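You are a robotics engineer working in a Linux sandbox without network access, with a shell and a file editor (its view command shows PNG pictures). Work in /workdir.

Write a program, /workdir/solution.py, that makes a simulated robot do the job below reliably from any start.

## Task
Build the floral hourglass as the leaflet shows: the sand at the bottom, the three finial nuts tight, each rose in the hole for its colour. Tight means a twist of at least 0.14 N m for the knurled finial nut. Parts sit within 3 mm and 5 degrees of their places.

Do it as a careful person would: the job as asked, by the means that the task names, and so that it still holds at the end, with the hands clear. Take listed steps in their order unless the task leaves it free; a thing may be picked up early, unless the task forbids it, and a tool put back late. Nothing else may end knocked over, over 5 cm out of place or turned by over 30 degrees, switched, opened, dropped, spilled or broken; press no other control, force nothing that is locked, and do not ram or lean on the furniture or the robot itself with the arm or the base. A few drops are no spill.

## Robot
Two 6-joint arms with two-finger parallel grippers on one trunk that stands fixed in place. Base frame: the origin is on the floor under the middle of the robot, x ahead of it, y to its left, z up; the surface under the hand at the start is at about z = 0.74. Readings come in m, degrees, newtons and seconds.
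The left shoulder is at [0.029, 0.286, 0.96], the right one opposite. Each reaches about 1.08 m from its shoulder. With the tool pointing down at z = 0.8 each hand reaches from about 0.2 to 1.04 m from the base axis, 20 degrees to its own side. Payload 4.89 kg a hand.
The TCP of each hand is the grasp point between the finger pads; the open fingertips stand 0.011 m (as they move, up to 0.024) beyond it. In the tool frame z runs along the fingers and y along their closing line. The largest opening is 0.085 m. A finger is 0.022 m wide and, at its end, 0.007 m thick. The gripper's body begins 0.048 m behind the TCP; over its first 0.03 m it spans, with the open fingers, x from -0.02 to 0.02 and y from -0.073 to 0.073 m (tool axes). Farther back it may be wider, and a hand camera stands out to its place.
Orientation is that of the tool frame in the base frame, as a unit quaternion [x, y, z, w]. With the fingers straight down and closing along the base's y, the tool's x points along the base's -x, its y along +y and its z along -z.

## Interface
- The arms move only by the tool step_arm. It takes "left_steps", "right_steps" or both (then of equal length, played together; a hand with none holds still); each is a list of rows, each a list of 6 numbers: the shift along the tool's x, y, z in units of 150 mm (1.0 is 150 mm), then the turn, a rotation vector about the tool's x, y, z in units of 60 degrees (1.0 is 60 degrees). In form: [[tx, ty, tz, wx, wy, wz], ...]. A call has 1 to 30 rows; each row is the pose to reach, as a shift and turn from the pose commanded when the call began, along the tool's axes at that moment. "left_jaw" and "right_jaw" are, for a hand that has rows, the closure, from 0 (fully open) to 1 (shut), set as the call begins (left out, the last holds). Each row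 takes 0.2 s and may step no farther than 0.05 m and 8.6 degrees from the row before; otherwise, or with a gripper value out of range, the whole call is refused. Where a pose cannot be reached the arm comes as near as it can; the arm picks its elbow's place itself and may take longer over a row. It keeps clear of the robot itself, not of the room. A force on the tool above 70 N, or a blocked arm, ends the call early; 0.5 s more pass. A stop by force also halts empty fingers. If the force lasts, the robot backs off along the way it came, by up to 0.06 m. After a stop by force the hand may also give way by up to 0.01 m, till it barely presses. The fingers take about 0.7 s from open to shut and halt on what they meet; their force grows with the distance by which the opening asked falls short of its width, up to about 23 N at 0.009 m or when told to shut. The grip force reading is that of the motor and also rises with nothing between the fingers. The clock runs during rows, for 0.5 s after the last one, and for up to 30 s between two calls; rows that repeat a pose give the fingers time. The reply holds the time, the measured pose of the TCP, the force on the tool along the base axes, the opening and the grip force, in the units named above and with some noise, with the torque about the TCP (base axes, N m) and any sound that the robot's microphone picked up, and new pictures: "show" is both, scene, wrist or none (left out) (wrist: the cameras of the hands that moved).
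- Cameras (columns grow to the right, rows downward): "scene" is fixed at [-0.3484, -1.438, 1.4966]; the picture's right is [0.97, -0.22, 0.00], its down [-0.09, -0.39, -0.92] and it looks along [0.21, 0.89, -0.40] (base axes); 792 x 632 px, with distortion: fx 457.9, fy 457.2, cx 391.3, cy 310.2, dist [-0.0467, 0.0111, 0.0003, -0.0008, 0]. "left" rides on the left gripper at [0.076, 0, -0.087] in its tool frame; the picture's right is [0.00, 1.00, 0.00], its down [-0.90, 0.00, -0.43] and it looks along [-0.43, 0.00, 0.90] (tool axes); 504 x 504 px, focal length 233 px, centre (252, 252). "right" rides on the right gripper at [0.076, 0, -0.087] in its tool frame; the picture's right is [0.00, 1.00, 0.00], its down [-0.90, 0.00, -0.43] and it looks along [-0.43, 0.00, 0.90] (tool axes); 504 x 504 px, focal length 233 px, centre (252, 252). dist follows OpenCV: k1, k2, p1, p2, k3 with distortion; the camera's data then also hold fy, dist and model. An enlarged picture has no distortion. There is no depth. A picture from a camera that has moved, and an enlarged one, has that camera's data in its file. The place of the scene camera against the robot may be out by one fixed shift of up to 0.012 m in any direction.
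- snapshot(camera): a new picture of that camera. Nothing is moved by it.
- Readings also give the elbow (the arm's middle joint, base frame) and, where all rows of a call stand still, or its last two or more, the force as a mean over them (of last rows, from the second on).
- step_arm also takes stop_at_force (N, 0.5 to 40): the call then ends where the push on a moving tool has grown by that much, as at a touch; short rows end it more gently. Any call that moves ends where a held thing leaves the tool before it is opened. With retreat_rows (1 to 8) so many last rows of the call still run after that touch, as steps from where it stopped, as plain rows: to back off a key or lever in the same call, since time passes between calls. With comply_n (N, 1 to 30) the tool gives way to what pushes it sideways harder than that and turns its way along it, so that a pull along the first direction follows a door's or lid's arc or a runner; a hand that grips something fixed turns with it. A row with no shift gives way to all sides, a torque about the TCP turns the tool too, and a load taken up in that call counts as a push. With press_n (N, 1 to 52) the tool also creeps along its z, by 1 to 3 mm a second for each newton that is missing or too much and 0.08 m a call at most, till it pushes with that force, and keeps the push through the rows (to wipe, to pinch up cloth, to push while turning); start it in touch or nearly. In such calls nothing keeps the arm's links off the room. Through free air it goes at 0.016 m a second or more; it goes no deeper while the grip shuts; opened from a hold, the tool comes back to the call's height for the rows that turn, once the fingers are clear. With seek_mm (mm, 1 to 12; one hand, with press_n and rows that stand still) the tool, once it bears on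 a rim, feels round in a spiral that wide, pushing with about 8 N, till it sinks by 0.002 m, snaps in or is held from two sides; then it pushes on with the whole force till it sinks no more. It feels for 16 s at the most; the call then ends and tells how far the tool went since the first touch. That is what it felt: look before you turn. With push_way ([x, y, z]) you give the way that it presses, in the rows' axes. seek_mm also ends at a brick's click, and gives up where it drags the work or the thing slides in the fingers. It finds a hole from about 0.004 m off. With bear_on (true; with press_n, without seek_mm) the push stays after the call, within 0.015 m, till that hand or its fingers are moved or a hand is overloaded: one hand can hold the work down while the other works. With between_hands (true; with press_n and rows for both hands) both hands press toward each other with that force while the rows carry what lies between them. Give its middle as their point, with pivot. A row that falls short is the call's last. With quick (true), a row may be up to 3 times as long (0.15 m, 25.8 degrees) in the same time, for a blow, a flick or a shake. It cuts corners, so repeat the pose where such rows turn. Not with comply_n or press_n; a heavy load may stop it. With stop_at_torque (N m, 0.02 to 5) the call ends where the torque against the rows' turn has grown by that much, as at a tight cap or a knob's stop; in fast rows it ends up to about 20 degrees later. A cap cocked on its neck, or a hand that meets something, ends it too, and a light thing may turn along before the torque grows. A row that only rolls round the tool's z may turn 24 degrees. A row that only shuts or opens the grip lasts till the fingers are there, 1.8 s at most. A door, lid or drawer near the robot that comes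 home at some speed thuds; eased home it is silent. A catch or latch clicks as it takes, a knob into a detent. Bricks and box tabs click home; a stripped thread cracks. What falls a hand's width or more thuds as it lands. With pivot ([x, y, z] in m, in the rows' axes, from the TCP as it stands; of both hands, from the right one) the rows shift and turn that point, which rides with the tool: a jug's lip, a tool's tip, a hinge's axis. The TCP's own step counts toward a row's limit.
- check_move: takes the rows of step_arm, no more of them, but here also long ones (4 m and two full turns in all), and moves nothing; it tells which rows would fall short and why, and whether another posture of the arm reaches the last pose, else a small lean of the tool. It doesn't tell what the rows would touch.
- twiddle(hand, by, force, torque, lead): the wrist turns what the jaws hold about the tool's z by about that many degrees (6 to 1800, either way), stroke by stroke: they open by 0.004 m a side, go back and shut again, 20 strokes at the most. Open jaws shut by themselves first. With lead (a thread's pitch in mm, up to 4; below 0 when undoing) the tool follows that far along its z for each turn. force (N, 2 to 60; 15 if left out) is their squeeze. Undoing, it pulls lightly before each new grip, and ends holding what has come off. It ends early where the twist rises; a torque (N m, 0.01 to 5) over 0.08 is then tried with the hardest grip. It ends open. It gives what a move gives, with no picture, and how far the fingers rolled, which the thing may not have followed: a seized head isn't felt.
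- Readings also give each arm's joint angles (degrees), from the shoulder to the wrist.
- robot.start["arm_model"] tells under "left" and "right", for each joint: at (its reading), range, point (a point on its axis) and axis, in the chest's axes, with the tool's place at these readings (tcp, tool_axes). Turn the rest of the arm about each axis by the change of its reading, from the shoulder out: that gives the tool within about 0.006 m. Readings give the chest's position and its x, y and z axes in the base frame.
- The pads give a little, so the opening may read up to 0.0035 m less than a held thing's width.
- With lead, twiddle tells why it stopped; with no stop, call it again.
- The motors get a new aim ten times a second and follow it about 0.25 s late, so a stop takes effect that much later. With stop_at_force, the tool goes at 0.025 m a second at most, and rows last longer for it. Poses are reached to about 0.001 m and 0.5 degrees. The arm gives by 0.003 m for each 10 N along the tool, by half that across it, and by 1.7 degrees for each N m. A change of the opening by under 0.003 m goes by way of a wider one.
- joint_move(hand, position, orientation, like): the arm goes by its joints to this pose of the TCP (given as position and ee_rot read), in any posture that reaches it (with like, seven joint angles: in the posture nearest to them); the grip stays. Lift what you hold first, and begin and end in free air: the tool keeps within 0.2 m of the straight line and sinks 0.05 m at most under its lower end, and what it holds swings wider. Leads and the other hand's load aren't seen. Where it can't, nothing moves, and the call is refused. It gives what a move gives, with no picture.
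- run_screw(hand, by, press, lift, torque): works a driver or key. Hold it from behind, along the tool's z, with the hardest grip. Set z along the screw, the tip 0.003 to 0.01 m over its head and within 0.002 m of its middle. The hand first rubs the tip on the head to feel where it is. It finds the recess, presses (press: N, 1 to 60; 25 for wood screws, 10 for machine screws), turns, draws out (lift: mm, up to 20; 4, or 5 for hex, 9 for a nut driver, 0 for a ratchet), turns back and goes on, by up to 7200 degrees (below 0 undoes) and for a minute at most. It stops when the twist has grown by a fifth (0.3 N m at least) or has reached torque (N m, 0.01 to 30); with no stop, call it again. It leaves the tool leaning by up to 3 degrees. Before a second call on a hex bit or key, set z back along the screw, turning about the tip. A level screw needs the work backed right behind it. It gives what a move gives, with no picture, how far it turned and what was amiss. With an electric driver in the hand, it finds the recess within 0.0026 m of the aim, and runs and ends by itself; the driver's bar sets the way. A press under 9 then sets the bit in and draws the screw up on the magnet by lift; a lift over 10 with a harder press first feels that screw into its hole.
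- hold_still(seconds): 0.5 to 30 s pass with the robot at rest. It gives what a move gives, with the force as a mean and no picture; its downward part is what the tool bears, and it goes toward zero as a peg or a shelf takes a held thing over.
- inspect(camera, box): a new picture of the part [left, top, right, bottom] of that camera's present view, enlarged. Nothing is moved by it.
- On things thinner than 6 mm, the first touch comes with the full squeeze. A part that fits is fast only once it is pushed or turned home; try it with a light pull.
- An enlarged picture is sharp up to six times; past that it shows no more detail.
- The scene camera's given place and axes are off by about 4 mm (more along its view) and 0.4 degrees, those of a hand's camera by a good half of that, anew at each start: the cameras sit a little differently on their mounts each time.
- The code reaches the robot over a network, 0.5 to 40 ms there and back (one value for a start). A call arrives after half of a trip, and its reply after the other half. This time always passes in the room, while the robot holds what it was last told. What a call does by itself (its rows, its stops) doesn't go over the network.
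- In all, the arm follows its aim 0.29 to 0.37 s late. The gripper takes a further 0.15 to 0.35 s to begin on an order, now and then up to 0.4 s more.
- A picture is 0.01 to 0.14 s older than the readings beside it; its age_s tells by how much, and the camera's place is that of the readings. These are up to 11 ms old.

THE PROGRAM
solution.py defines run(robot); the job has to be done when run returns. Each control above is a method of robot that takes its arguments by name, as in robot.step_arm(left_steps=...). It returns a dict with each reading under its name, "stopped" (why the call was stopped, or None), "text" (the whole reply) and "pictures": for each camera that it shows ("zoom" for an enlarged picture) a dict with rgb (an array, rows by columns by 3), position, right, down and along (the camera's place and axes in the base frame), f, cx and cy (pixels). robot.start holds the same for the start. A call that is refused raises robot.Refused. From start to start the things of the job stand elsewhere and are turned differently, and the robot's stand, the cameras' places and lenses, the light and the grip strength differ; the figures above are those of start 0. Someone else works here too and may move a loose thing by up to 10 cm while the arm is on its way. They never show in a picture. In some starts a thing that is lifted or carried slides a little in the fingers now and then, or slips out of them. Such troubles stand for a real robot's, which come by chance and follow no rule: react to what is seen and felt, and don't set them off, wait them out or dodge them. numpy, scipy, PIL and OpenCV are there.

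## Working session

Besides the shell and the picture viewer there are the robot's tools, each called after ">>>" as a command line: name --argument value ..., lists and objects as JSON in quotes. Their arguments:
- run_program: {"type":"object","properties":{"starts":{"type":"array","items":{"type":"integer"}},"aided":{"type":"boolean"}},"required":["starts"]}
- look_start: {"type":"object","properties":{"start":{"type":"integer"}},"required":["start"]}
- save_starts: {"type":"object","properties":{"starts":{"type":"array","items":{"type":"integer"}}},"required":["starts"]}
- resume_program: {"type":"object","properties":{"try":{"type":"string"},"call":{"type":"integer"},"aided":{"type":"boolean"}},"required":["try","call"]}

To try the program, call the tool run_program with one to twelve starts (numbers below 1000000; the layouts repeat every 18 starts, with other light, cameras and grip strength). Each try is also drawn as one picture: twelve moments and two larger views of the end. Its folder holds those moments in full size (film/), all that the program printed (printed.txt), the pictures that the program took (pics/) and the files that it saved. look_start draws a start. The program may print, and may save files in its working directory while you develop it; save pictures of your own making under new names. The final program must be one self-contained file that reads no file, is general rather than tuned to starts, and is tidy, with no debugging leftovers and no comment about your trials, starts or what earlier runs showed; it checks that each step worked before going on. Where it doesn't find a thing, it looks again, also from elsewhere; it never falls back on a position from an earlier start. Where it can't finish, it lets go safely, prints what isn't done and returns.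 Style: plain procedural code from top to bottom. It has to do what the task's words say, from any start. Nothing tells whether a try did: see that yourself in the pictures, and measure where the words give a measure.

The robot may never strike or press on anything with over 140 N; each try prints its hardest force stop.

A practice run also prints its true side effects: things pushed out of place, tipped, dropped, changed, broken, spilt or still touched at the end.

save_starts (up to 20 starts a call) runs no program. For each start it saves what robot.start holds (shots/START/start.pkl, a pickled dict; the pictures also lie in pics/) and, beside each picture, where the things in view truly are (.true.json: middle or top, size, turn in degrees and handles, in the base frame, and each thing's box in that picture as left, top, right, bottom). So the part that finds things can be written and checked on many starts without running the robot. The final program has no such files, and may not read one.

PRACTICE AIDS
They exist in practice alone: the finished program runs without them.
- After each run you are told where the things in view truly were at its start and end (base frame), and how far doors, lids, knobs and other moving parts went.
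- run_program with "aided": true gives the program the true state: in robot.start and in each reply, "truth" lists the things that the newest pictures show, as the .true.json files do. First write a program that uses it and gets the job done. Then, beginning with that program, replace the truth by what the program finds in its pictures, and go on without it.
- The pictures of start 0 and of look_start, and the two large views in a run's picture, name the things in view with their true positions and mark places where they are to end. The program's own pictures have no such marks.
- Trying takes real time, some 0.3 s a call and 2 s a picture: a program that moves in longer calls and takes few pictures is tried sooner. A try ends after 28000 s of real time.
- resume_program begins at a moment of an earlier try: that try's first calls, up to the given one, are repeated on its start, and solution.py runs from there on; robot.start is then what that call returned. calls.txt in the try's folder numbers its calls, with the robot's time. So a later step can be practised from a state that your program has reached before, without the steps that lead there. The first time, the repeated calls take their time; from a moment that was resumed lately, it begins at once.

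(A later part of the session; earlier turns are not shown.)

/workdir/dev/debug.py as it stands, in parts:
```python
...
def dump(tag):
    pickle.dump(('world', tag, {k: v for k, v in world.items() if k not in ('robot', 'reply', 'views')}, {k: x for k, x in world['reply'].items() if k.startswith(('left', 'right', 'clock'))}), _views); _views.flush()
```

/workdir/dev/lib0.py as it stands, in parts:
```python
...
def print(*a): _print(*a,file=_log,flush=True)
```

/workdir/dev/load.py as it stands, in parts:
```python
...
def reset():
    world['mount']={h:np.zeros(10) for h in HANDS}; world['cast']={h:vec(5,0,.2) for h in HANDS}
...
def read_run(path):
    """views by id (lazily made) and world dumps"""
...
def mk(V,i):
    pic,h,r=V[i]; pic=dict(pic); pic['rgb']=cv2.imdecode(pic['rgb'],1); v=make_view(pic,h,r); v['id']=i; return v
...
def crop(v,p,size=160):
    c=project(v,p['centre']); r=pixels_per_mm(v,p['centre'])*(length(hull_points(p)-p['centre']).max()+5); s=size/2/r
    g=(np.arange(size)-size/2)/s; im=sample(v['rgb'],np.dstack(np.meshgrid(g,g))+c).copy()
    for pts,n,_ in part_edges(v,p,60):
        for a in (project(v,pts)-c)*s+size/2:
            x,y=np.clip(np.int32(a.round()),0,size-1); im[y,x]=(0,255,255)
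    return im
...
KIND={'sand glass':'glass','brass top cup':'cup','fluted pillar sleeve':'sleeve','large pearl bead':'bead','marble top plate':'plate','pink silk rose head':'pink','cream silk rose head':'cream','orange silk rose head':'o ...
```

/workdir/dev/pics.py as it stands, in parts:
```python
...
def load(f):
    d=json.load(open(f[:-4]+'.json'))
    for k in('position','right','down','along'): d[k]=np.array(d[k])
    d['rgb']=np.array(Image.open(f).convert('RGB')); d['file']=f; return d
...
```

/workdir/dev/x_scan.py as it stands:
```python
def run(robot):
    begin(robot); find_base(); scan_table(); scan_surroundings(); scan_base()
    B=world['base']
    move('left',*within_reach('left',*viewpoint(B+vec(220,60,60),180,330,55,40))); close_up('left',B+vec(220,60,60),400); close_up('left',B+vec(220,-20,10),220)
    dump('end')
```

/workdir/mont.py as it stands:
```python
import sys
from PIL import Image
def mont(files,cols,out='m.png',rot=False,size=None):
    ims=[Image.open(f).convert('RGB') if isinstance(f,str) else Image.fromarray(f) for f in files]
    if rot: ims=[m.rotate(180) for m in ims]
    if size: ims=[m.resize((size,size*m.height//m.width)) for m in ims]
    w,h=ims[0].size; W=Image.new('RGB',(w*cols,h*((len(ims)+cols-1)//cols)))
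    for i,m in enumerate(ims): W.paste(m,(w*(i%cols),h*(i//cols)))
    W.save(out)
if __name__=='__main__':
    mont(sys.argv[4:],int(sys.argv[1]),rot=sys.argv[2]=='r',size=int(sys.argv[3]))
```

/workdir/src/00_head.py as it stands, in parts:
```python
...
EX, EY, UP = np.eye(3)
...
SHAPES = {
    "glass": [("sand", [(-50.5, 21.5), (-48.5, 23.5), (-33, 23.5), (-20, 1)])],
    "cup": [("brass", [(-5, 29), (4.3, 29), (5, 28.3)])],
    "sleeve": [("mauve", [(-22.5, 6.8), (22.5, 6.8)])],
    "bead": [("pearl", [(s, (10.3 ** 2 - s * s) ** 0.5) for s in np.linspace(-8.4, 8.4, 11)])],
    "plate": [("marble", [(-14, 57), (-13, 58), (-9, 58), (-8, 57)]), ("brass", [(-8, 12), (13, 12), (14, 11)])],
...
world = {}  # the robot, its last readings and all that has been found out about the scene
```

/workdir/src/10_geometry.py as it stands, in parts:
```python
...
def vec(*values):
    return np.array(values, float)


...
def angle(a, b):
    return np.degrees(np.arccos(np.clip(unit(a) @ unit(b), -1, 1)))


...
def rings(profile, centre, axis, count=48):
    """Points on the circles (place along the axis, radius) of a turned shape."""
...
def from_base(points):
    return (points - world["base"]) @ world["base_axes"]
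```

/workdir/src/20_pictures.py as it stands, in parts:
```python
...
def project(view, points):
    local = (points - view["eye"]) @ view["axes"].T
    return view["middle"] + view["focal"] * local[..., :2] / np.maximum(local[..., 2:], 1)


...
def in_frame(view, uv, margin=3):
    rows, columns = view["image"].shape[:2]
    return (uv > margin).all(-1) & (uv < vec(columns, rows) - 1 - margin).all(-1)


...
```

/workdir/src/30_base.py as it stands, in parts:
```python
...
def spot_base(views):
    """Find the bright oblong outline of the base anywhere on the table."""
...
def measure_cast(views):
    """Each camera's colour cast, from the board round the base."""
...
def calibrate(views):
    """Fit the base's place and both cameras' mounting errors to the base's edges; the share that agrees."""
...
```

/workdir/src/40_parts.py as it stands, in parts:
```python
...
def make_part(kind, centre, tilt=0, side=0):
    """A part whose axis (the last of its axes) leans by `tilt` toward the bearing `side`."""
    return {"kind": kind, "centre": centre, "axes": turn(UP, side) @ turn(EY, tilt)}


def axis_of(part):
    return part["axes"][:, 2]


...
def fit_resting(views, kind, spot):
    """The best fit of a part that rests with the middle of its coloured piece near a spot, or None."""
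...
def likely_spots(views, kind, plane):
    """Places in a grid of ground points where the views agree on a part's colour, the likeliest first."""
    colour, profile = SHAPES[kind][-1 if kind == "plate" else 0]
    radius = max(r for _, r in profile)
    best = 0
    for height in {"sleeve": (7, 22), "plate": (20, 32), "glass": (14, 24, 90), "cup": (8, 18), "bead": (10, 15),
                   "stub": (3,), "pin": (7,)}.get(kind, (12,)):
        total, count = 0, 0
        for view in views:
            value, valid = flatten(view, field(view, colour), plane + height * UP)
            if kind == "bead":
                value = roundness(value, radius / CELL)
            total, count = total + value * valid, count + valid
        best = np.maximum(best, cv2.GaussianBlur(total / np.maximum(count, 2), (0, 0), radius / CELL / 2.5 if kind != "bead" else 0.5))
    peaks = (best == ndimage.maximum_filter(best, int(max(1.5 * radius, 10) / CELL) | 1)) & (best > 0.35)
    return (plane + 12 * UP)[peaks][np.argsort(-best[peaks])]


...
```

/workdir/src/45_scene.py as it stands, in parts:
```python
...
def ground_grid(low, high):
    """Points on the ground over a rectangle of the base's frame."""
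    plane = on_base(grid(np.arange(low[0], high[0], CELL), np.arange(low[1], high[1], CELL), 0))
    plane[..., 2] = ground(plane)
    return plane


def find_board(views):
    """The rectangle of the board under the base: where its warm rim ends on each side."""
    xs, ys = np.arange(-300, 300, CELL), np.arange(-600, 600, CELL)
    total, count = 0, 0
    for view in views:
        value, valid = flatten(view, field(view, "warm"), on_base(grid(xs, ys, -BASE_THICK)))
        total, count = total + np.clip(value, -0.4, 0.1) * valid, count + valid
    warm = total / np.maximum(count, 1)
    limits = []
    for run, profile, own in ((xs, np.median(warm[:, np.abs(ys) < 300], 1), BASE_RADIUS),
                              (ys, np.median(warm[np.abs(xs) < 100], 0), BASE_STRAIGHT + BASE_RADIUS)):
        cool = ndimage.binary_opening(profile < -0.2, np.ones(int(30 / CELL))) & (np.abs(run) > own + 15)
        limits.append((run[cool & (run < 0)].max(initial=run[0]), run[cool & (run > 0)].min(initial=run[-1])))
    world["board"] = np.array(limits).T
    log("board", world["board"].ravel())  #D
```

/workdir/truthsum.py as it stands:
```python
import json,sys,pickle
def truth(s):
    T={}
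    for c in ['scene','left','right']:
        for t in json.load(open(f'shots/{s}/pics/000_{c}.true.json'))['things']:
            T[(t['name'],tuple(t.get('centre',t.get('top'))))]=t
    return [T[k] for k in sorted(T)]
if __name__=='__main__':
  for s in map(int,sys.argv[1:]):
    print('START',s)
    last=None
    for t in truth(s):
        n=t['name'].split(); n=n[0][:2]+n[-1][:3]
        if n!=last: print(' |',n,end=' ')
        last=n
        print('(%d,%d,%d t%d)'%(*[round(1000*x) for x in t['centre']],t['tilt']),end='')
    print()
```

>>> run_program --starts '[0,1,2,4,5,7,8,9,10,11,13,16]'

```text
start 0: the program ran to its end; ended at 57 s after 62 calls; force stops 0; side effects: none; picture: runs/011_start0/film.png
truly, at the start (base frame, m): sand glass middle [0.853, 0.035, 0.786], turned 133.0 degrees; brass top cup middle [0.733, -0.25, 0.764], turned -90.0 degrees; fluted pillar sleeve middle [0.526, 0.169, 0.771], turned 177.0 degrees; fluted pillar sleeve middle [0.505, 0.27, 0.771], turned -62.0 degrees; large pearl bead middle [0.477, 0.045, 0.748], turned 52.0 degrees; fluted pillar sleeve middle [0.478, 0.162, 0.762], turned -20.0 degrees; fluted pillar sleeve middle [0.669, 0.141, 0.771], turned -13.0 degrees; large pearl bead middle [0.616, 0.392, 0.748], turned 71.0 degrees; fluted pillar sleeve middle [0.833, 0.118, 0.762], turned -72.0 degrees; fluted pillar sleeve middle [0.506, 0.402, 0.762], turned -80.0 degrees; large pearl bead middle [0.477, 0.11, 0.748], turned -132.0 degrees; marble top plate middle [0.718, 0.265, 0.775], turned -90.0 degrees; pink silk rose head middle [0.658, -0.393, 0.76], turned 40.0 degrees; cream silk rose head middle [0.768, -0.142, 0.761], turned -123.0 degrees; pink silk rose head middle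 [0.587, -0.462, 0.757], turned -178.0 degrees; cream silk rose head middle [0.8, -0.419, 0.756], turned -70.0 degrees
truly, at the end (base frame, m): sand glass middle [0.853, 0.035, 0.786], turned 133.0 degrees; brass top cup middle [0.733, -0.25, 0.764], turned -90.0 degrees; fluted pillar sleeve middle [0.526, 0.169, 0.771], turned 177.0 degrees; fluted pillar sleeve middle [0.505, 0.27, 0.771], turned -62.0 degrees; large pearl bead middle [0.477, 0.045, 0.748], turned 52.0 degrees; fluted pillar sleeve middle [0.478, 0.162, 0.762], turned -20.0 degrees; fluted pillar sleeve middle [0.669, 0.141, 0.771], turned -13.0 degrees; large pearl bead middle [0.616, 0.392, 0.748], turned 71.0 degrees; fluted pillar sleeve middle [0.833, 0.118, 0.762], turned -72.0 degrees; fluted pillar sleeve middle [0.506, 0.402, 0.762], turned -80.0 degrees; large pearl bead middle [0.477, 0.11, 0.748], turned -132.0 degrees; marble top plate middle [0.718, 0.265, 0.775], turned -90.0 degrees; pink silk rose head middle [0.658, -0.393, 0.76], turned 40.0 degrees; cream silk rose head middle [0.768, -0.142, 0.761], turned -123.0 degrees; pink silk rose head middle [0.587, -0.462, 0.757], turned -178.0 degrees; cream silk rose head middle [0.8, -0.419, 0.756], turned -70.0 degrees

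start 1: the program ran to its end; ended at 58 s after 62 calls; force stops 0; side effects: none; picture: runs/011_start1/film.png
truly, at the start (base frame, m): sand glass middle [0.845, 0.139, 0.791], turned -91.0 degrees; brass top cup middle [0.733, -0.25, 0.764], turned -90.0 degrees; fluted pillar sleeve middle [0.479, 0.34, 0.762], turned 13.0 degrees; fluted pillar sleeve middle [0.644, 0.168, 0.771], turned 84.0 degrees; large pearl bead middle [0.512, 0.101, 0.757], turned 75.0 degrees; fluted pillar sleeve middle [0.468, 0.247, 0.762], turned -63.0 degrees; fluted pillar sleeve middle [0.583, 0.062, 0.771], turned -152.0 degrees; large pearl bead middle [0.467, 0.049, 0.748], turned 33.0 degrees; fluted pillar sleeve middle [0.573, 0.153, 0.771], turned -45.0 degrees; fluted pillar sleeve middle [0.462, 0.185, 0.762], turned 52.0 degrees; large pearl bead middle [0.484, -0.005, 0.748], turned -6.0 degrees; marble top plate middle [0.718, 0.265, 0.775], turned -90.0 degrees; pink silk rose head middle [0.749, -0.418, 0.773], turned 46.0 degrees; cream silk rose head middle [0.624, -0.373, 0.76], turned 95.0 degrees; pink silk rose head middle [0.548, -0.435, 0.76], turned -36.0 degrees; cream silk rose head middle [0.708, -0.479, 0.752], turned -84.0 degrees
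truly, at the end (base frame, m): sand glass middle [0.845, 0.139, 0.791], turned -91.0 degrees; brass top cup middle [0.733, -0.25, 0.764], turned -90.0 degrees; fluted pillar sleeve middle [0.479, 0.34, 0.762], turned 13.0 degrees; fluted pillar sleeve middle [0.644, 0.168, 0.771], turned 84.0 degrees; fluted pillar sleeve middle [0.468, 0.247, 0.762], turned -63.0 degrees; fluted pillar sleeve middle [0.583, 0.062, 0.771], turned -152.0 degrees; large pearl bead middle [0.467, 0.049, 0.748], turned 33.0 degrees; fluted pillar sleeve middle [0.573, 0.153, 0.771], turned -45.0 degrees; fluted pillar sleeve middle [0.462, 0.185, 0.762], turned 52.0 degrees; large pearl bead middle [0.484, -0.005, 0.748], turned -6.0 degrees; marble top plate middle [0.718, 0.265, 0.775], turned -90.0 degrees; pink silk rose head middle [0.749, -0.418, 0.773], turned 46.0 degrees; cream silk rose head middle [0.624, -0.373, 0.76], turned 95.0 degrees; pink silk rose head middle [0.548, -0.435, 0.76], turned -36.0 degrees; cream silk rose head middle [0.708, -0.479, 0.752], turned -84.0 degrees; orange silk rose head middle [0.73, -0.345, 0.76], turned 120.0 degrees

start 2: the program ran to its end; ended at 57 s after 62 calls; force stops 0; side effects: none; picture: runs/011_start2/film.png
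truly, at the start (base frame, m): sand glass middle [0.851, 0.033, 0.794], turned -155.0 degrees; brass top cup middle [0.733, -0.25, 0.764], turned -90.0 degrees; fluted pillar sleeve middle [0.7, 0.382, 0.762], turned -149.0 degrees; fluted pillar sleeve middle [0.643, 0.122, 0.771], turned -110.0 degrees; large pearl bead middle [0.462, 0.237, 0.748], turned -27.0 degrees; fluted pillar sleeve middle [0.539, 0.011, 0.771], turned -77.0 degrees; fluted pillar sleeve middle [0.626, 0.386, 0.762], turned -20.0 degrees; large pearl bead middle [0.485, 0.322, 0.748], turned 65.0 degrees; fluted pillar sleeve middle [0.483, 0.192, 0.762], turned 60.0 degrees; fluted pillar sleeve middle [0.712, 0.156, 0.771], turned -134.0 degrees; large pearl bead middle [0.547, -0.034, 0.757], turned 151.0 degrees; marble top plate middle [0.718, 0.265, 0.775], turned -90.0 degrees; pink silk rose head middle [0.742, -0.346, 0.76], turned -35.0 degrees; cream silk rose head middle [0.489, -0.087, 0.751], turned -102.0 degrees; pink silk rose head middle [0.465, -0.342, 0.75], turned -40.0 degrees; cream silk rose head middle [0.642, -0.471, 0.756], turned -134.0 degrees
truly, at the end (base frame, m): sand glass middle [0.851, 0.033, 0.794], turned -155.0 degrees; brass top cup middle [0.733, -0.25, 0.764], turned -90.0 degrees; fluted pillar sleeve middle [0.7, 0.382, 0.762], turned -149.0 degrees; fluted pillar sleeve middle [0.643, 0.122, 0.771], turned -110.0 degrees; large pearl bead middle [0.462, 0.237, 0.748], turned -27.0 degrees; fluted pillar sleeve middle [0.539, 0.011, 0.771], turned -77.0 degrees; fluted pillar sleeve middle [0.626, 0.386, 0.762], turned -20.0 degrees; fluted pillar sleeve middle [0.483, 0.192, 0.762], turned 60.0 degrees; fluted pillar sleeve middle [0.712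, 0.156, 0.771], turned -134.0 degrees; large pearl bead middle [0.547, -0.034, 0.757], turned 151.0 degrees; marble top plate middle [0.718, 0.265, 0.775], turned -90.0 degrees; pink silk rose head middle [0.742, -0.346, 0.76], turned -35.0 degrees; cream silk rose head middle [0.489, -0.087, 0.751], turned -102.0 degrees; pink silk rose head middle [0.465, -0.342, 0.75], turned -40.0 degrees; cream silk rose head middle [0.642, -0.471, 0.756], turned -134.0 degrees; orange silk rose head middle [0.782, -0.243, 0.773], turned 179.0 degrees

start 4: the program ran to its end; ended at 59 s after 62 calls; force stops 0; side effects: none; picture: runs/011_start4/film.png
truly, at the start (base frame, m): sand glass middle [0.617, 0.154, 0.801], turned -179.0 degrees; brass top cup middle [0.733, -0.25, 0.764], turned -90.0 degrees; fluted pillar sleeve middle [0.574, 0.283, 0.771], turned -56.0 degrees; fluted pillar sleeve middle [0.588, 0.027, 0.771], turned 100.0 degrees; large pearl bead middle [0.835, 0.312, 0.748], turned -95.0 degrees; fluted pillar sleeve middle [0.474, 0.116, 0.746], turned 100.0 degrees; fluted pillar sleeve middle [0.81, 0.01, 0.762], turned 107.0 degrees; large pearl bead middle [0.677, 0.179, 0.757], turned 139.0 degrees; fluted pillar sleeve middle [0.584, 0.093, 0.771], turned 165.0 degrees; fluted pillar sleeve middle [0.55, 0.048, 0.771], turned 67.0 degrees; large pearl bead middle [0.515, -0.264, 0.757], turned 42.0 degrees; marble top plate middle [0.718, 0.265, 0.775], turned -90.0 degrees; pink silk rose head middle [0.51, -0.47, 0.752], turned -84.0 degrees; cream silk rose head middle [0.801, -0.151, 0.756], turned -54.0 degrees; pink silk rose head middle [0.725, -0.4, 0.76], turned -57.0 degrees; cream silk rose head middle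 [0.801, -0.365, 0.756], turned -39.0 degrees
truly, at the end (base frame, m): sand glass middle [0.617, 0.154, 0.801], turned -179.0 degrees; brass top cup middle [0.733, -0.25, 0.764], turned -90.0 degrees; fluted pillar sleeve middle [0.574, 0.283, 0.771], turned -56.0 degrees; fluted pillar sleeve middle [0.588, 0.027, 0.771], turned 100.0 degrees; large pearl bead middle [0.835, 0.312, 0.748], turned -95.0 degrees; fluted pillar sleeve middle [0.474, 0.116, 0.746], turned 100.0 degrees; fluted pillar sleeve middle [0.81, 0.01, 0.762], turned 107.0 degrees; large pearl bead middle [0.677, 0.179, 0.757], turned 139.0 degrees; fluted pillar sleeve middle [0.584, 0.093, 0.771], turned 165.0 degrees; fluted pillar sleeve middle [0.55, 0.048, 0.771], turned 67.0 degrees; large pearl bead middle [0.515, -0.264, 0.757], turned 42.0 degrees; marble top plate middle [0.718, 0.265, 0.775], turned -90.0 degrees; pink silk rose head middle [0.51, -0.47, 0.752], turned -84.0 degrees; cream silk rose head middle [0.801, -0.151, 0.756], turned -54.0 degrees; pink silk rose head middle [0.725, -0.4, 0.76], turned -57.0 degrees; cream silk rose head middle [0.801, -0.365, 0.756], turned -39.0 degrees

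start 5: the program ran to its end; ended at 56 s after 62 calls; force stops 0; side effects: none; picture: runs/011_start5/film.png
truly, at the start (base frame, m): sand glass middle [0.849, 0.112, 0.795], turned -155.0 degrees; brass top cup middle [0.733, -0.25, 0.764], turned -90.0 degrees; fluted pillar sleeve middle [0.668, 0.379, 0.762], turned 107.0 degrees; fluted pillar sleeve middle [0.589, 0.053, 0.771], turned 15.0 degrees; large pearl bead middle [0.461, -0.146, 0.748], turned -128.0 degrees; fluted pillar sleeve middle [0.558, 0.386, 0.762], turned 65.0 degrees; fluted pillar sleeve middle [0.503, 0.156, 0.771], turned -64.0 degrees; large pearl bead middle [0.878, 0.193, 0.748], turned -88.0 degrees; fluted pillar sleeve middle [0.504, 0.092, 0.771], turned 55.0 degrees; fluted pillar sleeve middle [0.466, 0.363, 0.762], turned 121.0 degrees; large pearl bead middle [0.511, 0.308, 0.757], turned -66.0 degrees; marble top plate middle [0.718, 0.265, 0.775], turned -90.0 degrees; pink silk rose head middle [0.892, -0.36, 0.751], turned -119.0 degrees; cream silk rose head middle [0.471, -0.434, 0.764], turned 75.0 degrees; pink silk rose head middle [0.521, -0.298, 0.761], turned -172.0 degrees; cream silk rose head middle [0.81, -0.106, 0.751], turned 143.0 degrees
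truly, at the end (base frame, m): sand glass middle [0.849, 0.112, 0.795], turned -155.0 degrees; brass top cup middle [0.733, -0.25, 0.764], turned -90.0 degrees; fluted pillar sleeve middle [0.668, 0.379, 0.762], turned 107.0 degrees; fluted pillar sleeve middle [0.589, 0.053, 0.771], turned 15.0 degrees; large pearl bead middle [0.461, -0.146, 0.748], turned -128.0 degrees; fluted pillar sleeve middle [0.558, 0.386, 0.762], turned 65.0 degrees; large pearl bead middle [0.878, 0.193, 0.748], turned -88.0 degrees; fluted pillar sleeve middle [0.466, 0.363, 0.762], turned 121.0 degrees; large pearl bead middle [0.511, 0.308, 0.757], turned -66.0 degrees; marble top plate middle [0.718, 0.265, 0.775], turned -90.0 degrees; pink silk rose head middle [0.892, -0.36, 0.751], turned -119.0 degrees; cream silk rose head middle [0.471, -0.434, 0.764], turned 75.0 degrees; pink silk rose head middle [0.521, -0.298, 0.761], turned -172.0 degrees; cream silk rose head middle [0.81, -0.106, 0.751], turned 143.0 degrees; orange silk rose head middle [0.621, -0.284, 0.76], turned 158.0 degrees; knurled finial nut middle [0.524, -0.066, 0.76], turned 32.0 degrees

start 7: the program ran to its end; ended at 57 s after 62 calls; force stops 0; side effects: none; picture: runs/011_start7/film.png
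truly, at the start (base frame, m): sand glass middle [0.847, 0.011, 0.801], turned -175.0 degrees; brass top cup middle [0.783, -0.25, 0.764], turned -90.0 degrees; fluted pillar sleeve middle [0.515, 0.088, 0.762], turned 60.0 degrees; fluted pillar sleeve middle [0.694, 0.118, 0.771], turned 169.0 degrees; large pearl bead middle [0.699, 0.358, 0.757], turned -99.0 degrees; fluted pillar sleeve middle [0.627, 0.088, 0.771], turned 86.0 degrees; fluted pillar sleeve middle [0.872, 0.26, 0.746], turned 74.0 degrees; large pearl bead middle [0.536, 0.237, 0.748], turned 15.0 degrees; fluted pillar sleeve middle [0.628, 0.255, 0.771], turned -36.0 degrees; fluted pillar sleeve middle [0.646, 0.163, 0.771], turned 5.0 degrees; large pearl bead middle [0.55, 0.309, 0.757], turned -9.0 degrees; marble top plate middle [0.768, 0.265, 0.775], turned -90.0 degrees; pink silk rose head middle [0.642, -0.336, 0.76], turned -175.0 degrees; cream silk rose head middle [0.686, -0.445, 0.761], turned 80.0 degrees; pink silk rose head middle [0.579, -0.299, 0.773], turned -130.0 degrees; cream silk rose head middle [0.681, -0.508, 0.752], turned 115.0 degrees
truly, at the end (base frame, m): sand glass middle [0.847, 0.011, 0.801], turned -175.0 degrees; brass top cup middle [0.783, -0.25, 0.764], turned -90.0 degrees; fluted pillar sleeve middle [0.515, 0.088, 0.762], turned 60.0 degrees; fluted pillar sleeve middle [0.694, 0.118, 0.771], turned 169.0 degrees; large pearl bead middle [0.699, 0.358, 0.757], turned -99.0 degrees; fluted pillar sleeve middle [0.627, 0.088, 0.771], turned 86.0 degrees; fluted pillar sleeve middle [0.872, 0.26, 0.746], turned 74.0 degrees; large pearl bead middle [0.536, 0.237, 0.748], turned 15.0 degrees; fluted pillar sleeve middle [0.628, 0.255, 0.771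], turned -36.0 degrees; fluted pillar sleeve middle [0.646, 0.163, 0.771], turned 5.0 degrees; large pearl bead middle [0.55, 0.309, 0.757], turned -9.0 degrees; marble top plate middle [0.768, 0.265, 0.775], turned -90.0 degrees; pink silk rose head middle [0.642, -0.336, 0.76], turned -175.0 degrees; cream silk rose head middle [0.686, -0.445, 0.761], turned 80.0 degrees; pink silk rose head middle [0.579, -0.299, 0.773], turned -130.0 degrees; cream silk rose head middle [0.681, -0.508, 0.752], turned 115.0 degrees

start 8: the program ran to its end; ended at 55 s after 62 calls; force stops 0; side effects: none; picture: runs/011_start8/film.png
truly, at the start (base frame, m): sand glass middle [0.543, 0.129, 0.801], turned 2.0 degrees; brass top cup middle [0.633, -0.25, 0.764], turned -90.0 degrees; fluted pillar sleeve middle [0.464, -0.003, 0.771], turned 32.0 degrees; fluted pillar sleeve middle [0.717, 0.182, 0.762], turned -46.0 degrees; large pearl bead middle [0.411, 0.122, 0.757], turned -157.0 degrees; fluted pillar sleeve middle [0.519, 0.271, 0.771], turned 2.0 degrees; fluted pillar sleeve middle [0.461, 0.299, 0.771], turned 81.0 degrees; large pearl bead middle [0.389, 0.378, 0.748], turned 38.0 degrees; fluted pillar sleeve middle [0.724, 0.228, 0.746], turned -103.0 degrees; fluted pillar sleeve middle [0.374, 0.102, 0.762], turned 35.0 degrees; large pearl bead middle [0.493, 0.195, 0.757], turned 156.0 degrees; marble top plate middle [0.618, 0.265, 0.775], turned -90.0 degrees; pink silk rose head middle [0.451, -0.101, 0.774], turned -162.0 degrees; cream silk rose head middle [0.719, -0.408, 0.756], turned 109.0 degrees; pink silk rose head middle [0.492, -0.297, 0.761], turned 105.0 degrees; cream silk rose head middle [0.388, -0.415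, 0.751], turned 79.0 degrees
truly, at the end (base frame, m): sand glass middle [0.543, 0.129, 0.801], turned 2.0 degrees; brass top cup middle [0.633, -0.25, 0.764], turned -90.0 degrees; fluted pillar sleeve middle [0.464, -0.003, 0.771], turned 32.0 degrees; fluted pillar sleeve middle [0.717, 0.182, 0.762], turned -46.0 degrees; fluted pillar sleeve middle [0.519, 0.271, 0.771], turned 2.0 degrees; fluted pillar sleeve middle [0.461, 0.299, 0.771], turned 81.0 degrees; fluted pillar sleeve middle [0.724, 0.228, 0.746], turned -103.0 degrees; fluted pillar sleeve middle [0.374, 0.102, 0.762], turned 35.0 degrees; large pearl bead middle [0.493, 0.195, 0.757], turned 156.0 degrees; marble top plate middle [0.618, 0.265, 0.775], turned -90.0 degrees; pink silk rose head middle [0.451, -0.101, 0.774], turned -162.0 degrees; cream silk rose head middle [0.719, -0.408, 0.756], turned 109.0 degrees; pink silk rose head middle [0.492, -0.297, 0.761], turned 105.0 degrees; cream silk rose head middle [0.388, -0.415, 0.751], turned 79.0 degrees; orange silk rose head middle [0.528, -0.422, 0.773], turned 3.0 degrees; knurled finial nut middle [0.482, -0.073, 0.76], turned -2.0 degrees

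start 9: the program ran to its end; ended at 57 s after 62 calls; force stops 0; side effects: none; picture: runs/011_start9/film.png
truly, at the start (base frame, m): sand glass middle [0.953, 0.09, 0.786], turned -53.0 degrees; brass top cup middle [0.833, -0.25, 0.764], turned -90.0 degrees; fluted pillar sleeve middle [0.603, 0.296, 0.771], turned -15.0 degrees; fluted pillar sleeve middle [0.625, 0.014, 0.771], turned 69.0 degrees; large pearl bead middle [0.712, 0.196, 0.757], turned -8.0 degrees; fluted pillar sleeve middle [0.684, 0.09, 0.771], turned -63.0 degrees; fluted pillar sleeve middle [0.628, 0.331, 0.771], turned -163.0 degrees; large pearl bead middle [0.733, 0.345, 0.757], turned 142.0 degrees; fluted pillar sleeve middle [0.595, 0.383, 0.762], turned 3.0 degrees; fluted pillar sleeve middle [0.609, 0.167, 0.771], turned -43.0 degrees; large pearl bead middle [0.684, -0.028, 0.757], turned 69.0 degrees; marble top plate middle [0.818, 0.265, 0.775], turned -90.0 degrees; pink silk rose head middle [0.909, -0.115, 0.752], turned 52.0 degrees; cream silk rose head middle [0.602, -0.058, 0.761], turned 0.0 degrees; pink silk rose head middle [0.893, -0.38, 0.757], turned -63.0 degrees; cream silk rose head middle [0.803, -0.481, 0.752], turned -126.0 degrees
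truly, at the end (base frame, m): sand glass middle [0.953, 0.09, 0.786], turned -53.0 degrees; brass top cup middle [0.833, -0.25, 0.764], turned -90.0 degrees; fluted pillar sleeve middle [0.603, 0.296, 0.771], turned -15.0 degrees; fluted pillar sleeve middle [0.625, 0.014, 0.771], turned 69.0 degrees; large pearl bead middle [0.712, 0.196, 0.757], turned -8.0 degrees; fluted pillar sleeve middle [0.684, 0.09, 0.771], turned -63.0 degrees; large pearl bead middle [0.733, 0.345, 0.757], turned 142.0 degrees; fluted pillar sleeve middle [0.609, 0.167, 0.771], turned -43.0 degrees; large pearl bead middle [0.684, -0.028, 0.757], turned 69.0 degrees; marble top plate middle [0.818, 0.265, 0.775], turned -90.0 degrees; pink silk rose head middle [0.909, -0.115, 0.752], turned 52.0 degrees; cream silk rose head middle [0.602, -0.058, 0.761], turned 0.0 degrees; pink silk rose head middle [0.893, -0.38, 0.757], turned -63.0 degrees; cream silk rose head middle [0.803, -0.481, 0.752], turned -126.0 degrees; orange silk rose head middle [0.628, -0.156, 0.761], turned -75.0 degrees; knurled finial nut middle [0.683, -0.104, 0.76], turned -64.0 degrees

start 10: the program ran to its end; ended at 57 s after 62 calls; force stops 0; side effects: none; picture: runs/011_start10/film.png
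truly, at the start (base frame, m): sand glass middle [0.579, 0.134, 0.801], turned 81.0 degrees; brass top cup middle [0.533, -0.25, 0.764], turned -90.0 degrees; fluted pillar sleeve middle [0.426, 0.181, 0.771], turned -164.0 degrees; fluted pillar sleeve middle [0.461, 0.383, 0.746], turned -1.0 degrees; large pearl bead middle [0.267, -0.207, 0.748], turned 77.0 degrees; fluted pillar sleeve middle [0.309, -0.043, 0.771], turned -77.0 degrees; large pearl bead middle [0.496, 0.132, 0.757], turned -124.0 degrees; fluted pillar sleeve middle [0.64, 0.157, 0.762], turned 69.0 degrees; marble top plate middle [0.518, 0.265, 0.775], turned -90.0 degrees; pink silk rose head middle [0.585, -0.279, 0.773], turned 37.0 degrees; cream silk rose head middle [0.355, -0.28, 0.76], turned -53.0 degrees; pink silk rose head middle [0.405, -0.296, 0.76], turned -140.0 degrees; cream silk rose head middle [0.339, -0.454, 0.757], turned 26.0 degrees; orange silk rose head middle [0.582, -0.438, 0.76], turned 105.0 degrees; knurled finial nut middle [0.267, -0.145, 0.751], turned 25.0 degrees; knurled finial nut middle [0.333, -0.162, 0.76], turned 105.0 degrees
truly, at the end (base frame, m): sand glass middle [0.579, 0.134, 0.801], turned 81.0 degrees; brass top cup middle [0.533, -0.25, 0.764], turned -90.0 degrees; fluted pillar sleeve middle [0.426, 0.181, 0.771], turned -164.0 degrees; fluted pillar sleeve middle [0.461, 0.383, 0.746], turned -1.0 degrees; large pearl bead middle [0.267, -0.207, 0.748], turned 77.0 degrees; fluted pillar sleeve middle [0.309, -0.043, 0.771], turned -77.0 degrees; fluted pillar sleeve middle [0.262, 0.281, 0.762], turned -45.0 degrees; large pearl bead middle [0.496, 0.132, 0.757], turned -124.0 degrees; fluted pillar sleeve middle [0.64, 0.157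, 0.762], turned 69.0 degrees; large pearl bead middle [0.276, 0.238, 0.748], turned 123.0 degrees; marble top plate middle [0.518, 0.265, 0.775], turned -90.0 degrees; pink silk rose head middle [0.585, -0.279, 0.773], turned 37.0 degrees; cream silk rose head middle [0.355, -0.28, 0.76], turned -53.0 degrees; pink silk rose head middle [0.405, -0.296, 0.76], turned -140.0 degrees; cream silk rose head middle [0.339, -0.454, 0.757], turned 26.0 degrees; orange silk rose head middle [0.582, -0.438, 0.76], turned 105.0 degrees

start 11: the program ran to its end; ended at 57 s after 62 calls; force stops 0; side effects: none; picture: runs/011_start11/film.png
truly, at the start (base frame, m): sand glass middle [0.858, 0.059, 0.789], turned 135.0 degrees; brass top cup middle [0.733, -0.25, 0.764], turned -90.0 degrees; fluted pillar sleeve middle [0.669, 0.131, 0.771], turned 162.0 degrees; fluted pillar sleeve middle [0.601, 0.271, 0.771], turned -10.0 degrees; large pearl bead middle [0.793, 0.124, 0.757], turned -137.0 degrees; fluted pillar sleeve middle [0.479, 0.025, 0.762], turned -150.0 degrees; fluted pillar sleeve middle [0.463, 0.129, 0.762], turned 33.0 degrees; large pearl bead middle [0.51, 0.355, 0.757], turned -167.0 degrees; fluted pillar sleeve middle [0.629, 0.382, 0.762], turned -4.0 degrees; fluted pillar sleeve middle [0.737, 0.355, 0.771], turned -75.0 degrees; large pearl bead middle [0.62, 0.171, 0.757], turned -52.0 degrees; marble top plate middle [0.718, 0.265, 0.775], turned -90.0 degrees; pink silk rose head middle [0.644, -0.407, 0.761], turned -47.0 degrees; cream silk rose head middle [0.629, -0.494, 0.752], turned -44.0 degrees; pink silk rose head middle [0.786, -0.434, 0.773], turned -45.0 degrees; cream silk rose head middle [0.635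, -0.265, 0.761], turned -70.0 degrees
truly, at the end (base frame, m): sand glass middle [0.858, 0.059, 0.789], turned 135.0 degrees; brass top cup middle [0.733, -0.25, 0.764], turned -90.0 degrees; fluted pillar sleeve middle [0.669, 0.131, 0.771], turned 162.0 degrees; fluted pillar sleeve middle [0.601, 0.271, 0.771], turned -10.0 degrees; large pearl bead middle [0.793, 0.124, 0.757], turned -137.0 degrees; fluted pillar sleeve middle [0.479, 0.025, 0.762], turned -150.0 degrees; fluted pillar sleeve middle [0.463, 0.129, 0.762], turned 33.0 degrees; fluted pillar sleeve middle [0.629, 0.382, 0.762], turned -4.0 degrees; fluted pillar sleeve middle [0.737, 0.355, 0.771], turned -75.0 degrees; large pearl bead middle [0.62, 0.171, 0.757], turned -52.0 degrees; marble top plate middle [0.718, 0.265, 0.775], turned -90.0 degrees; pink silk rose head middle [0.644, -0.407, 0.761], turned -47.0 degrees; cream silk rose head middle [0.629, -0.494, 0.752], turned -44.0 degrees; pink silk rose head middle [0.786, -0.434, 0.773], turned -45.0 degrees; cream silk rose head middle [0.635, -0.265, 0.761], turned -70.0 degrees; orange silk rose head middle [0.748, -0.191, 0.773], turned -52.0 degrees

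start 13: the program ran to its end; ended at 58 s after 62 calls; force stops 0; side effects: none; picture: runs/011_start13/film.png
truly, at the start (base frame, m): sand glass middle [0.855, 0.016, 0.79], turned 72.0 degrees; brass top cup middle [0.733, -0.25, 0.764], turned -90.0 degrees; fluted pillar sleeve middle [0.487, 0.381, 0.762], turned -160.0 degrees; fluted pillar sleeve middle [0.566, 0.145, 0.771], turned 9.0 degrees; large pearl bead middle [0.618, 0.16, 0.757], turned -29.0 degrees; fluted pillar sleeve middle [0.528, 0.39, 0.762], turned -176.0 degrees; fluted pillar sleeve middle [0.805, 0.134, 0.762], turned -148.0 degrees; large pearl bead middle [0.505, -0.126, 0.757], turned 91.0 degrees; fluted pillar sleeve middle [0.632, 0.293, 0.771], turned 167.0 degrees; fluted pillar sleeve middle [0.469, 0.214, 0.762], turned 47.0 degrees; large pearl bead middle [0.812, -0.162, 0.748], turned 1.0 degrees; marble top plate middle [0.718, 0.265, 0.775], turned -90.0 degrees; pink silk rose head middle [0.649, -0.28, 0.76], turned 60.0 degrees; cream silk rose head middle [0.562, -0.465, 0.756], turned -24.0 degrees; pink silk rose head middle [0.802, -0.276, 0.756], turned 149.0 degrees; cream silk rose head middle [0.721, -0.445, 0.76], turned -15.0 degrees
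truly, at the end (base frame, m): sand glass middle [0.855, 0.016, 0.79], turned 72.0 degrees; brass top cup middle [0.733, -0.25, 0.764], turned -90.0 degrees; fluted pillar sleeve middle [0.487, 0.381, 0.762], turned -160.0 degrees; fluted pillar sleeve middle [0.566, 0.145, 0.771], turned 9.0 degrees; large pearl bead middle [0.618, 0.16, 0.757], turned -29.0 degrees; fluted pillar sleeve middle [0.528, 0.39, 0.762], turned -176.0 degrees; fluted pillar sleeve middle [0.805, 0.134, 0.762], turned -148.0 degrees; large pearl bead middle [0.505, -0.126, 0.757], turned 91.0 degrees; fluted pillar sleeve middle [0.632, 0.293, 0.771], turned 167.0 degrees; fluted pillar sleeve middle [0.469, 0.214, 0.762], turned 47.0 degrees; large pearl bead middle [0.812, -0.162, 0.748], turned 1.0 degrees; marble top plate middle [0.718, 0.265, 0.775], turned -90.0 degrees; pink silk rose head middle [0.649, -0.28, 0.76], turned 60.0 degrees; cream silk rose head middle [0.562, -0.465, 0.756], turned -24.0 degrees; pink silk rose head middle [0.802, -0.276, 0.756], turned 149.0 degrees; cream silk rose head middle [0.721, -0.445, 0.76], turned -15.0 degrees

start 16: the program ran to its end; ended at 57 s after 62 calls; force stops 0; side effects: none; picture: runs/011_start16/film.png
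truly, at the start (base frame, m): sand glass middle [0.663, 0.154, 0.801], turned 162.0 degrees; brass top cup middle [0.733, -0.25, 0.764], turned -90.0 degrees; fluted pillar sleeve middle [0.826, 0.24, 0.762], turned -160.0 degrees; fluted pillar sleeve middle [0.685, 0.388, 0.762], turned -50.0 degrees; large pearl bead middle [0.468, 0.231, 0.748], turned -54.0 degrees; fluted pillar sleeve middle [0.568, 0.352, 0.771], turned -2.0 degrees; fluted pillar sleeve middle [0.472, 0.335, 0.762], turned 141.0 degrees; large pearl bead middle [0.81, -0.14, 0.748], turned -175.0 degrees; fluted pillar sleeve middle [0.557, -0.09, 0.771], turned 52.0 degrees; fluted pillar sleeve middle [0.821, 0.179, 0.746], turned -91.0 degrees; large pearl bead middle [0.614, 0.248, 0.757], turned -101.0 degrees; marble top plate middle [0.718, 0.265, 0.775], turned -90.0 degrees; pink silk rose head middle [0.488, -0.403, 0.751], turned -150.0 degrees; cream silk rose head middle [0.71, -0.369, 0.76], turned -152.0 degrees; pink silk rose head middle [0.63, -0.322, 0.76], turned -79.0 degrees; cream silk rose head middle [0.743, -0.504, 0.751], turned -5.0 degrees
truly, at the end (base frame, m): sand glass middle [0.663, 0.154, 0.801], turned 162.0 degrees; brass top cup middle [0.733, -0.25, 0.764], turned -90.0 degrees; fluted pillar sleeve middle [0.826, 0.24, 0.762], turned -160.0 degrees; fluted pillar sleeve middle [0.685, 0.388, 0.762], turned -50.0 degrees; large pearl bead middle [0.468, 0.231, 0.748], turned -54.0 degrees; fluted pillar sleeve middle [0.568, 0.352, 0.771], turned -2.0 degrees; fluted pillar sleeve middle [0.472, 0.335, 0.762], turned 141.0 degrees; large pearl bead middle [0.81, -0.14, 0.748], turned -175.0 degrees; fluted pillar sleeve middle [0.557, -0.09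, 0.771], turned 52.0 degrees; fluted pillar sleeve middle [0.821, 0.179, 0.746], turned -91.0 degrees; large pearl bead middle [0.614, 0.248, 0.757], turned -101.0 degrees; marble top plate middle [0.718, 0.265, 0.775], turned -90.0 degrees; pink silk rose head middle [0.488, -0.403, 0.751], turned -150.0 degrees; cream silk rose head middle [0.71, -0.369, 0.76], turned -152.0 degrees; pink silk rose head middle [0.63, -0.322, 0.76], turned -79.0 degrees; cream silk rose head middle [0.743, -0.504, 0.751], turned -5.0 degrees
```

```bash
cd /workdir; cat > /tmp/a.py <<'E'
exec(open('/workdir/dev/load.py').read())
out=[];CAL={}
for s in (0,1,2,4,5,7,8,9,10,11,13,16):
    V,W=read_run(f'011_start{s}'); reset(); world['shoulder']=W[0][1]['shoulder']
    S=[mk(V,i) for i in range(3,21)]; C=[mk(V,i) for i in range(27,37)]
    spot_base(S); measure_cast(S); calibrate(C); find_board(S)
    CAL[s]=dict(world)
    out.append(mk(V,38)['rgb'][::-1,::-1][:380])
pickle.dump(CAL,open('/workdir/dev/cal.pkl','wb'))
mont(out,4,size=480)
E
export OMP_NUM_THREADS=1 OPENBLAS_NUM_THREADS=1; python3 /tmp/a.py | cut -c1-50 | paste - - -
```

```text
base 0.97 [677.  -51.  772.5]	calibrated 0.96 [678.   -50.04 771.92] -0.02 [arra	board [-180.  -408.   121.5  409.5]
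base 0.97 [677.  -48.  772.5]	calibrated 0.96 [677.95 -50.52 772.16] -0.02 [arra	board [-181.5 -409.5  121.5  598.5]
base 0.96 [677.  -51.  772.5]	calibrated 0.97 [678.06 -50.71 772.01] -0.06 [arra	board [-184.5 -414.   121.5  598.5]
base 0.89 [677.  -48.  772.5]	calibrated 0.96 [678.11 -49.59 771.88] 0.0 [array(	board [-186.  -411.   124.5  598.5]
base 0.97 [677.  -51.  772.5]	calibrated 0.96 [677.65 -50.04 772.05] -0.0 [array	board [-180.  -409.5  123.   411. ]
base 0.97 [725.  -51.  772.5]	calibrated 0.98 [727.79 -50.46 771.44] -0.02 [arra	board [-183.  -411.   120.   412.5]
base 0.97 [578.  -51.  772.5]	calibrated 0.97 [578.06 -50.01 771.71] 0.02 [array	board [-181.5 -411.   121.5  414. ]
base 0.96 [776.  -51.  772.5]	calibrated 0.96 [777.88 -50.08 772.42] -0.01 [arra	board [-183.  -412.5  123.   598.5]
base 0.96 [479.  -51.  772.5]	calibrated 0.97 [478.2  -50.37 772.17] 0.03 [array	board [-177.  -412.5  124.5  598.5]
base 0.97 [677.  -48.  772.5]	calibrated 0.97 [677.77 -49.83 772.34] 0.07 [array	board [-181.5 -409.5  123.   414. ]
base 0.96 [680.  -51.  772.5]	calibrated 0.97 [678.16 -50.21 772.08] 0.03 [array	board [-180.  -412.5  126.   411. ]
base 0.97 [677.  -48.  772.5]	calibrated 0.96 [677.81 -49.73 771.79] 0.01 [array	board [-181.5 -409.5  121.5  412.5]
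```

View /workdir/m.png

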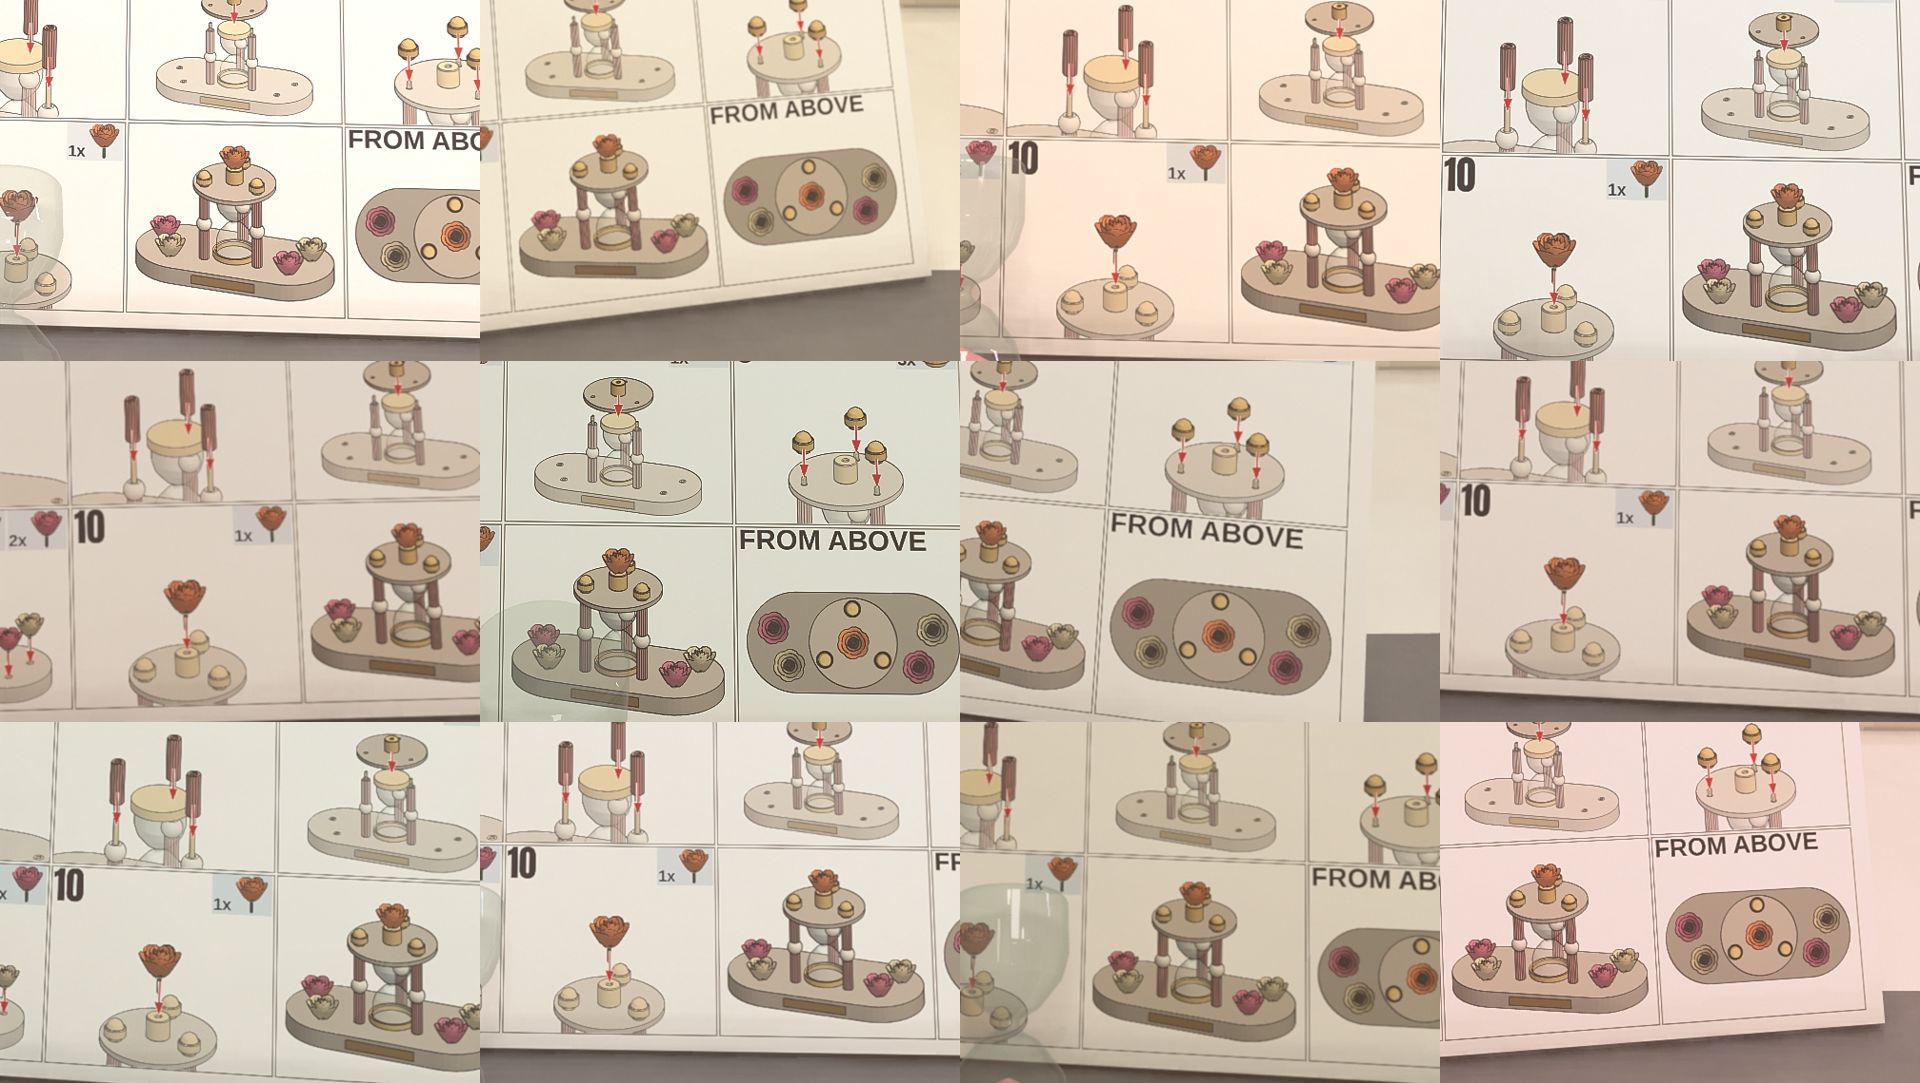

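```bash
cd /workdir; python3 - <<'E'
s=open('src/45_scene.py').read()
a=s.index('        cool = ndimage'); b=s.index('    world["board"] =')
s=s[:a]+'''        drop = -np.sign(run) * ndimage.gaussian_filter1d(profile, 1, order=1)
        limits.append([run[np.argmax(drop * (side * run > own + 15))] for side in (-1, 1)])
'''+s[b:]
s=s.replace('np.clip(value, -0.4, 0.1) * valid','value * valid')
open('src/45_scene.py','w').write(s)
E
cat >> dev/load.py <<'E'
from truthsum import truth as _truth
STARTS=(0,1,2,4,5,7,8,9,10,11,13,16)
def setup(s):
    global log
    V,W=read_run(f'011_start{s}'); world.update(pickle.load(open('/workdir/dev/cal.pkl','rb'))[s]); world.update(parts=[],placed=[],fixed=np.zeros((0,4)))
    S=[mk(V,i) for i in range(3,21)]; l=log; log=lambda *a:0; find_board(S); log=l
    T=[(KIND[t['name']],np.array(t['centre'])*1000,t['tilt']) for t in _truth(s)]
    if s==10: T+=[('sleeve',vec(262,281,762),0),('bead',vec(276,238,748),0)]
    return V,S,T
E
cat > /tmp/a.py <<'E'
exec(open('/workdir/dev/load.py').read())
H={};crops=[]
for s in STARTS:
    V,S,T=setup(s); print(world['board'].ravel(),end=' ')
    plane=ground_grid((-260,-520),(250,540)); P=[]
    for k,c,t in T:
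        if k in('bead','sleeve','cup') : 
            if t%180==0: P.append(make_part(k,c))
        elif k!='plate': P.append(fit_resting(S,k,c) if k!='glass' else fit_resting(S,k,likely_spots(S,k,plane)[0]))
    for k,n in(('orange',1),('holder',4)): P+=[fit_resting(S,k,p) for p in likely_spots(S,k,plane)[:n]]
    N=[make_part('nut',p-UP) for p in likely_spots(S,'nut',plane) if -230<from_base(p)[0]<-70][:3]; P+=N
    for p in P:
        if not p: continue
        vs=sorted([v for v in S if in_frame(v,project(v,p['centre']),25)],key=lambda v:angle(v['eye']-p['centre'],UP))
        for v in vs:
            m=np.zeros((504,504),np.uint8); cv2.fillConvexPoly(m,cv2.convexHull(np.int32(project(v,rings(SHAPES[p['kind']][0][1],p['centre'],axis_of(p))).round())),1)
            x=(v['image']-world['cast'][v['hand']]); mi=cv2.erode(m,np.ones((5,5)))>0
            H.setdefault(p['kind'],[]).append(x[mi])
            if p['kind'] in('bead','sleeve'): H.setdefault('bg',[]).append(x[(cv2.dilate(m,np.ones((13,13)))>0)&~(cv2.dilate(m,np.ones((7,7)))>0)])
        if (p['kind']=='bead' and p['centre'][2]<750) or (N and p is N[0]): crops+=[(p['kind'],crop(v,dict(p),120)) for v in vs[:3:2]]
out=[]
for k in H:
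    x=np.vstack(H[k]); h=np.histogram2d(-x[:,2],x[:,1],[np.linspace(-1,.3,131),np.linspace(-.5,1.1,161)])[0]
    im=cv2.resize(np.uint8(255*(np.log1p(h)/np.log1p(h).max())**1.5),(384,312),interpolation=0); im=np.dstack([im]*3).copy()
    im[::24,::3]=(0,160,255); im[::3,::24]=(0,160,255); im[240]=(255,0,0); im[:,120]=(255,0,0); cv2.putText(im,k,(250,30),0,1,(255,255,0),2); out.append(im)
mont(out,5,out='m0.png'); mont([c for k,c in sorted(crops,key=lambda x:x[0])],16,out='m1.png')
from PIL import Image
a,b=Image.open('m0.png'),Image.open('m1.png'); c=Image.new('RGB',(1920,a.height+b.height)); c.paste(a); c.paste(b,(0,a.height)); c.save('m.png')
E
export OMP_NUM_THREADS=1 OPENBLAS_NUM_THREADS=1; python3 /tmp/a.py
```

```text
[-180.  -409.5  120.   409.5] [-180.  -409.5  120.   409.5] [-180.  -409.5  120.   409.5] [-180.  -204.   120.   409.5] [-180.  -409.5  120.   409.5] [-180.  -409.5  120.   409.5] [-180.  -409.5  120.   409.5] [-180.  -409.5  121.5  411. ] [-180.  -409.5  120.   409.5] [-180.  -409.5  120.   409.5] [-180.  -409.5  121.5  409.5] [-180.  -409.5  120.   409.5] 
```

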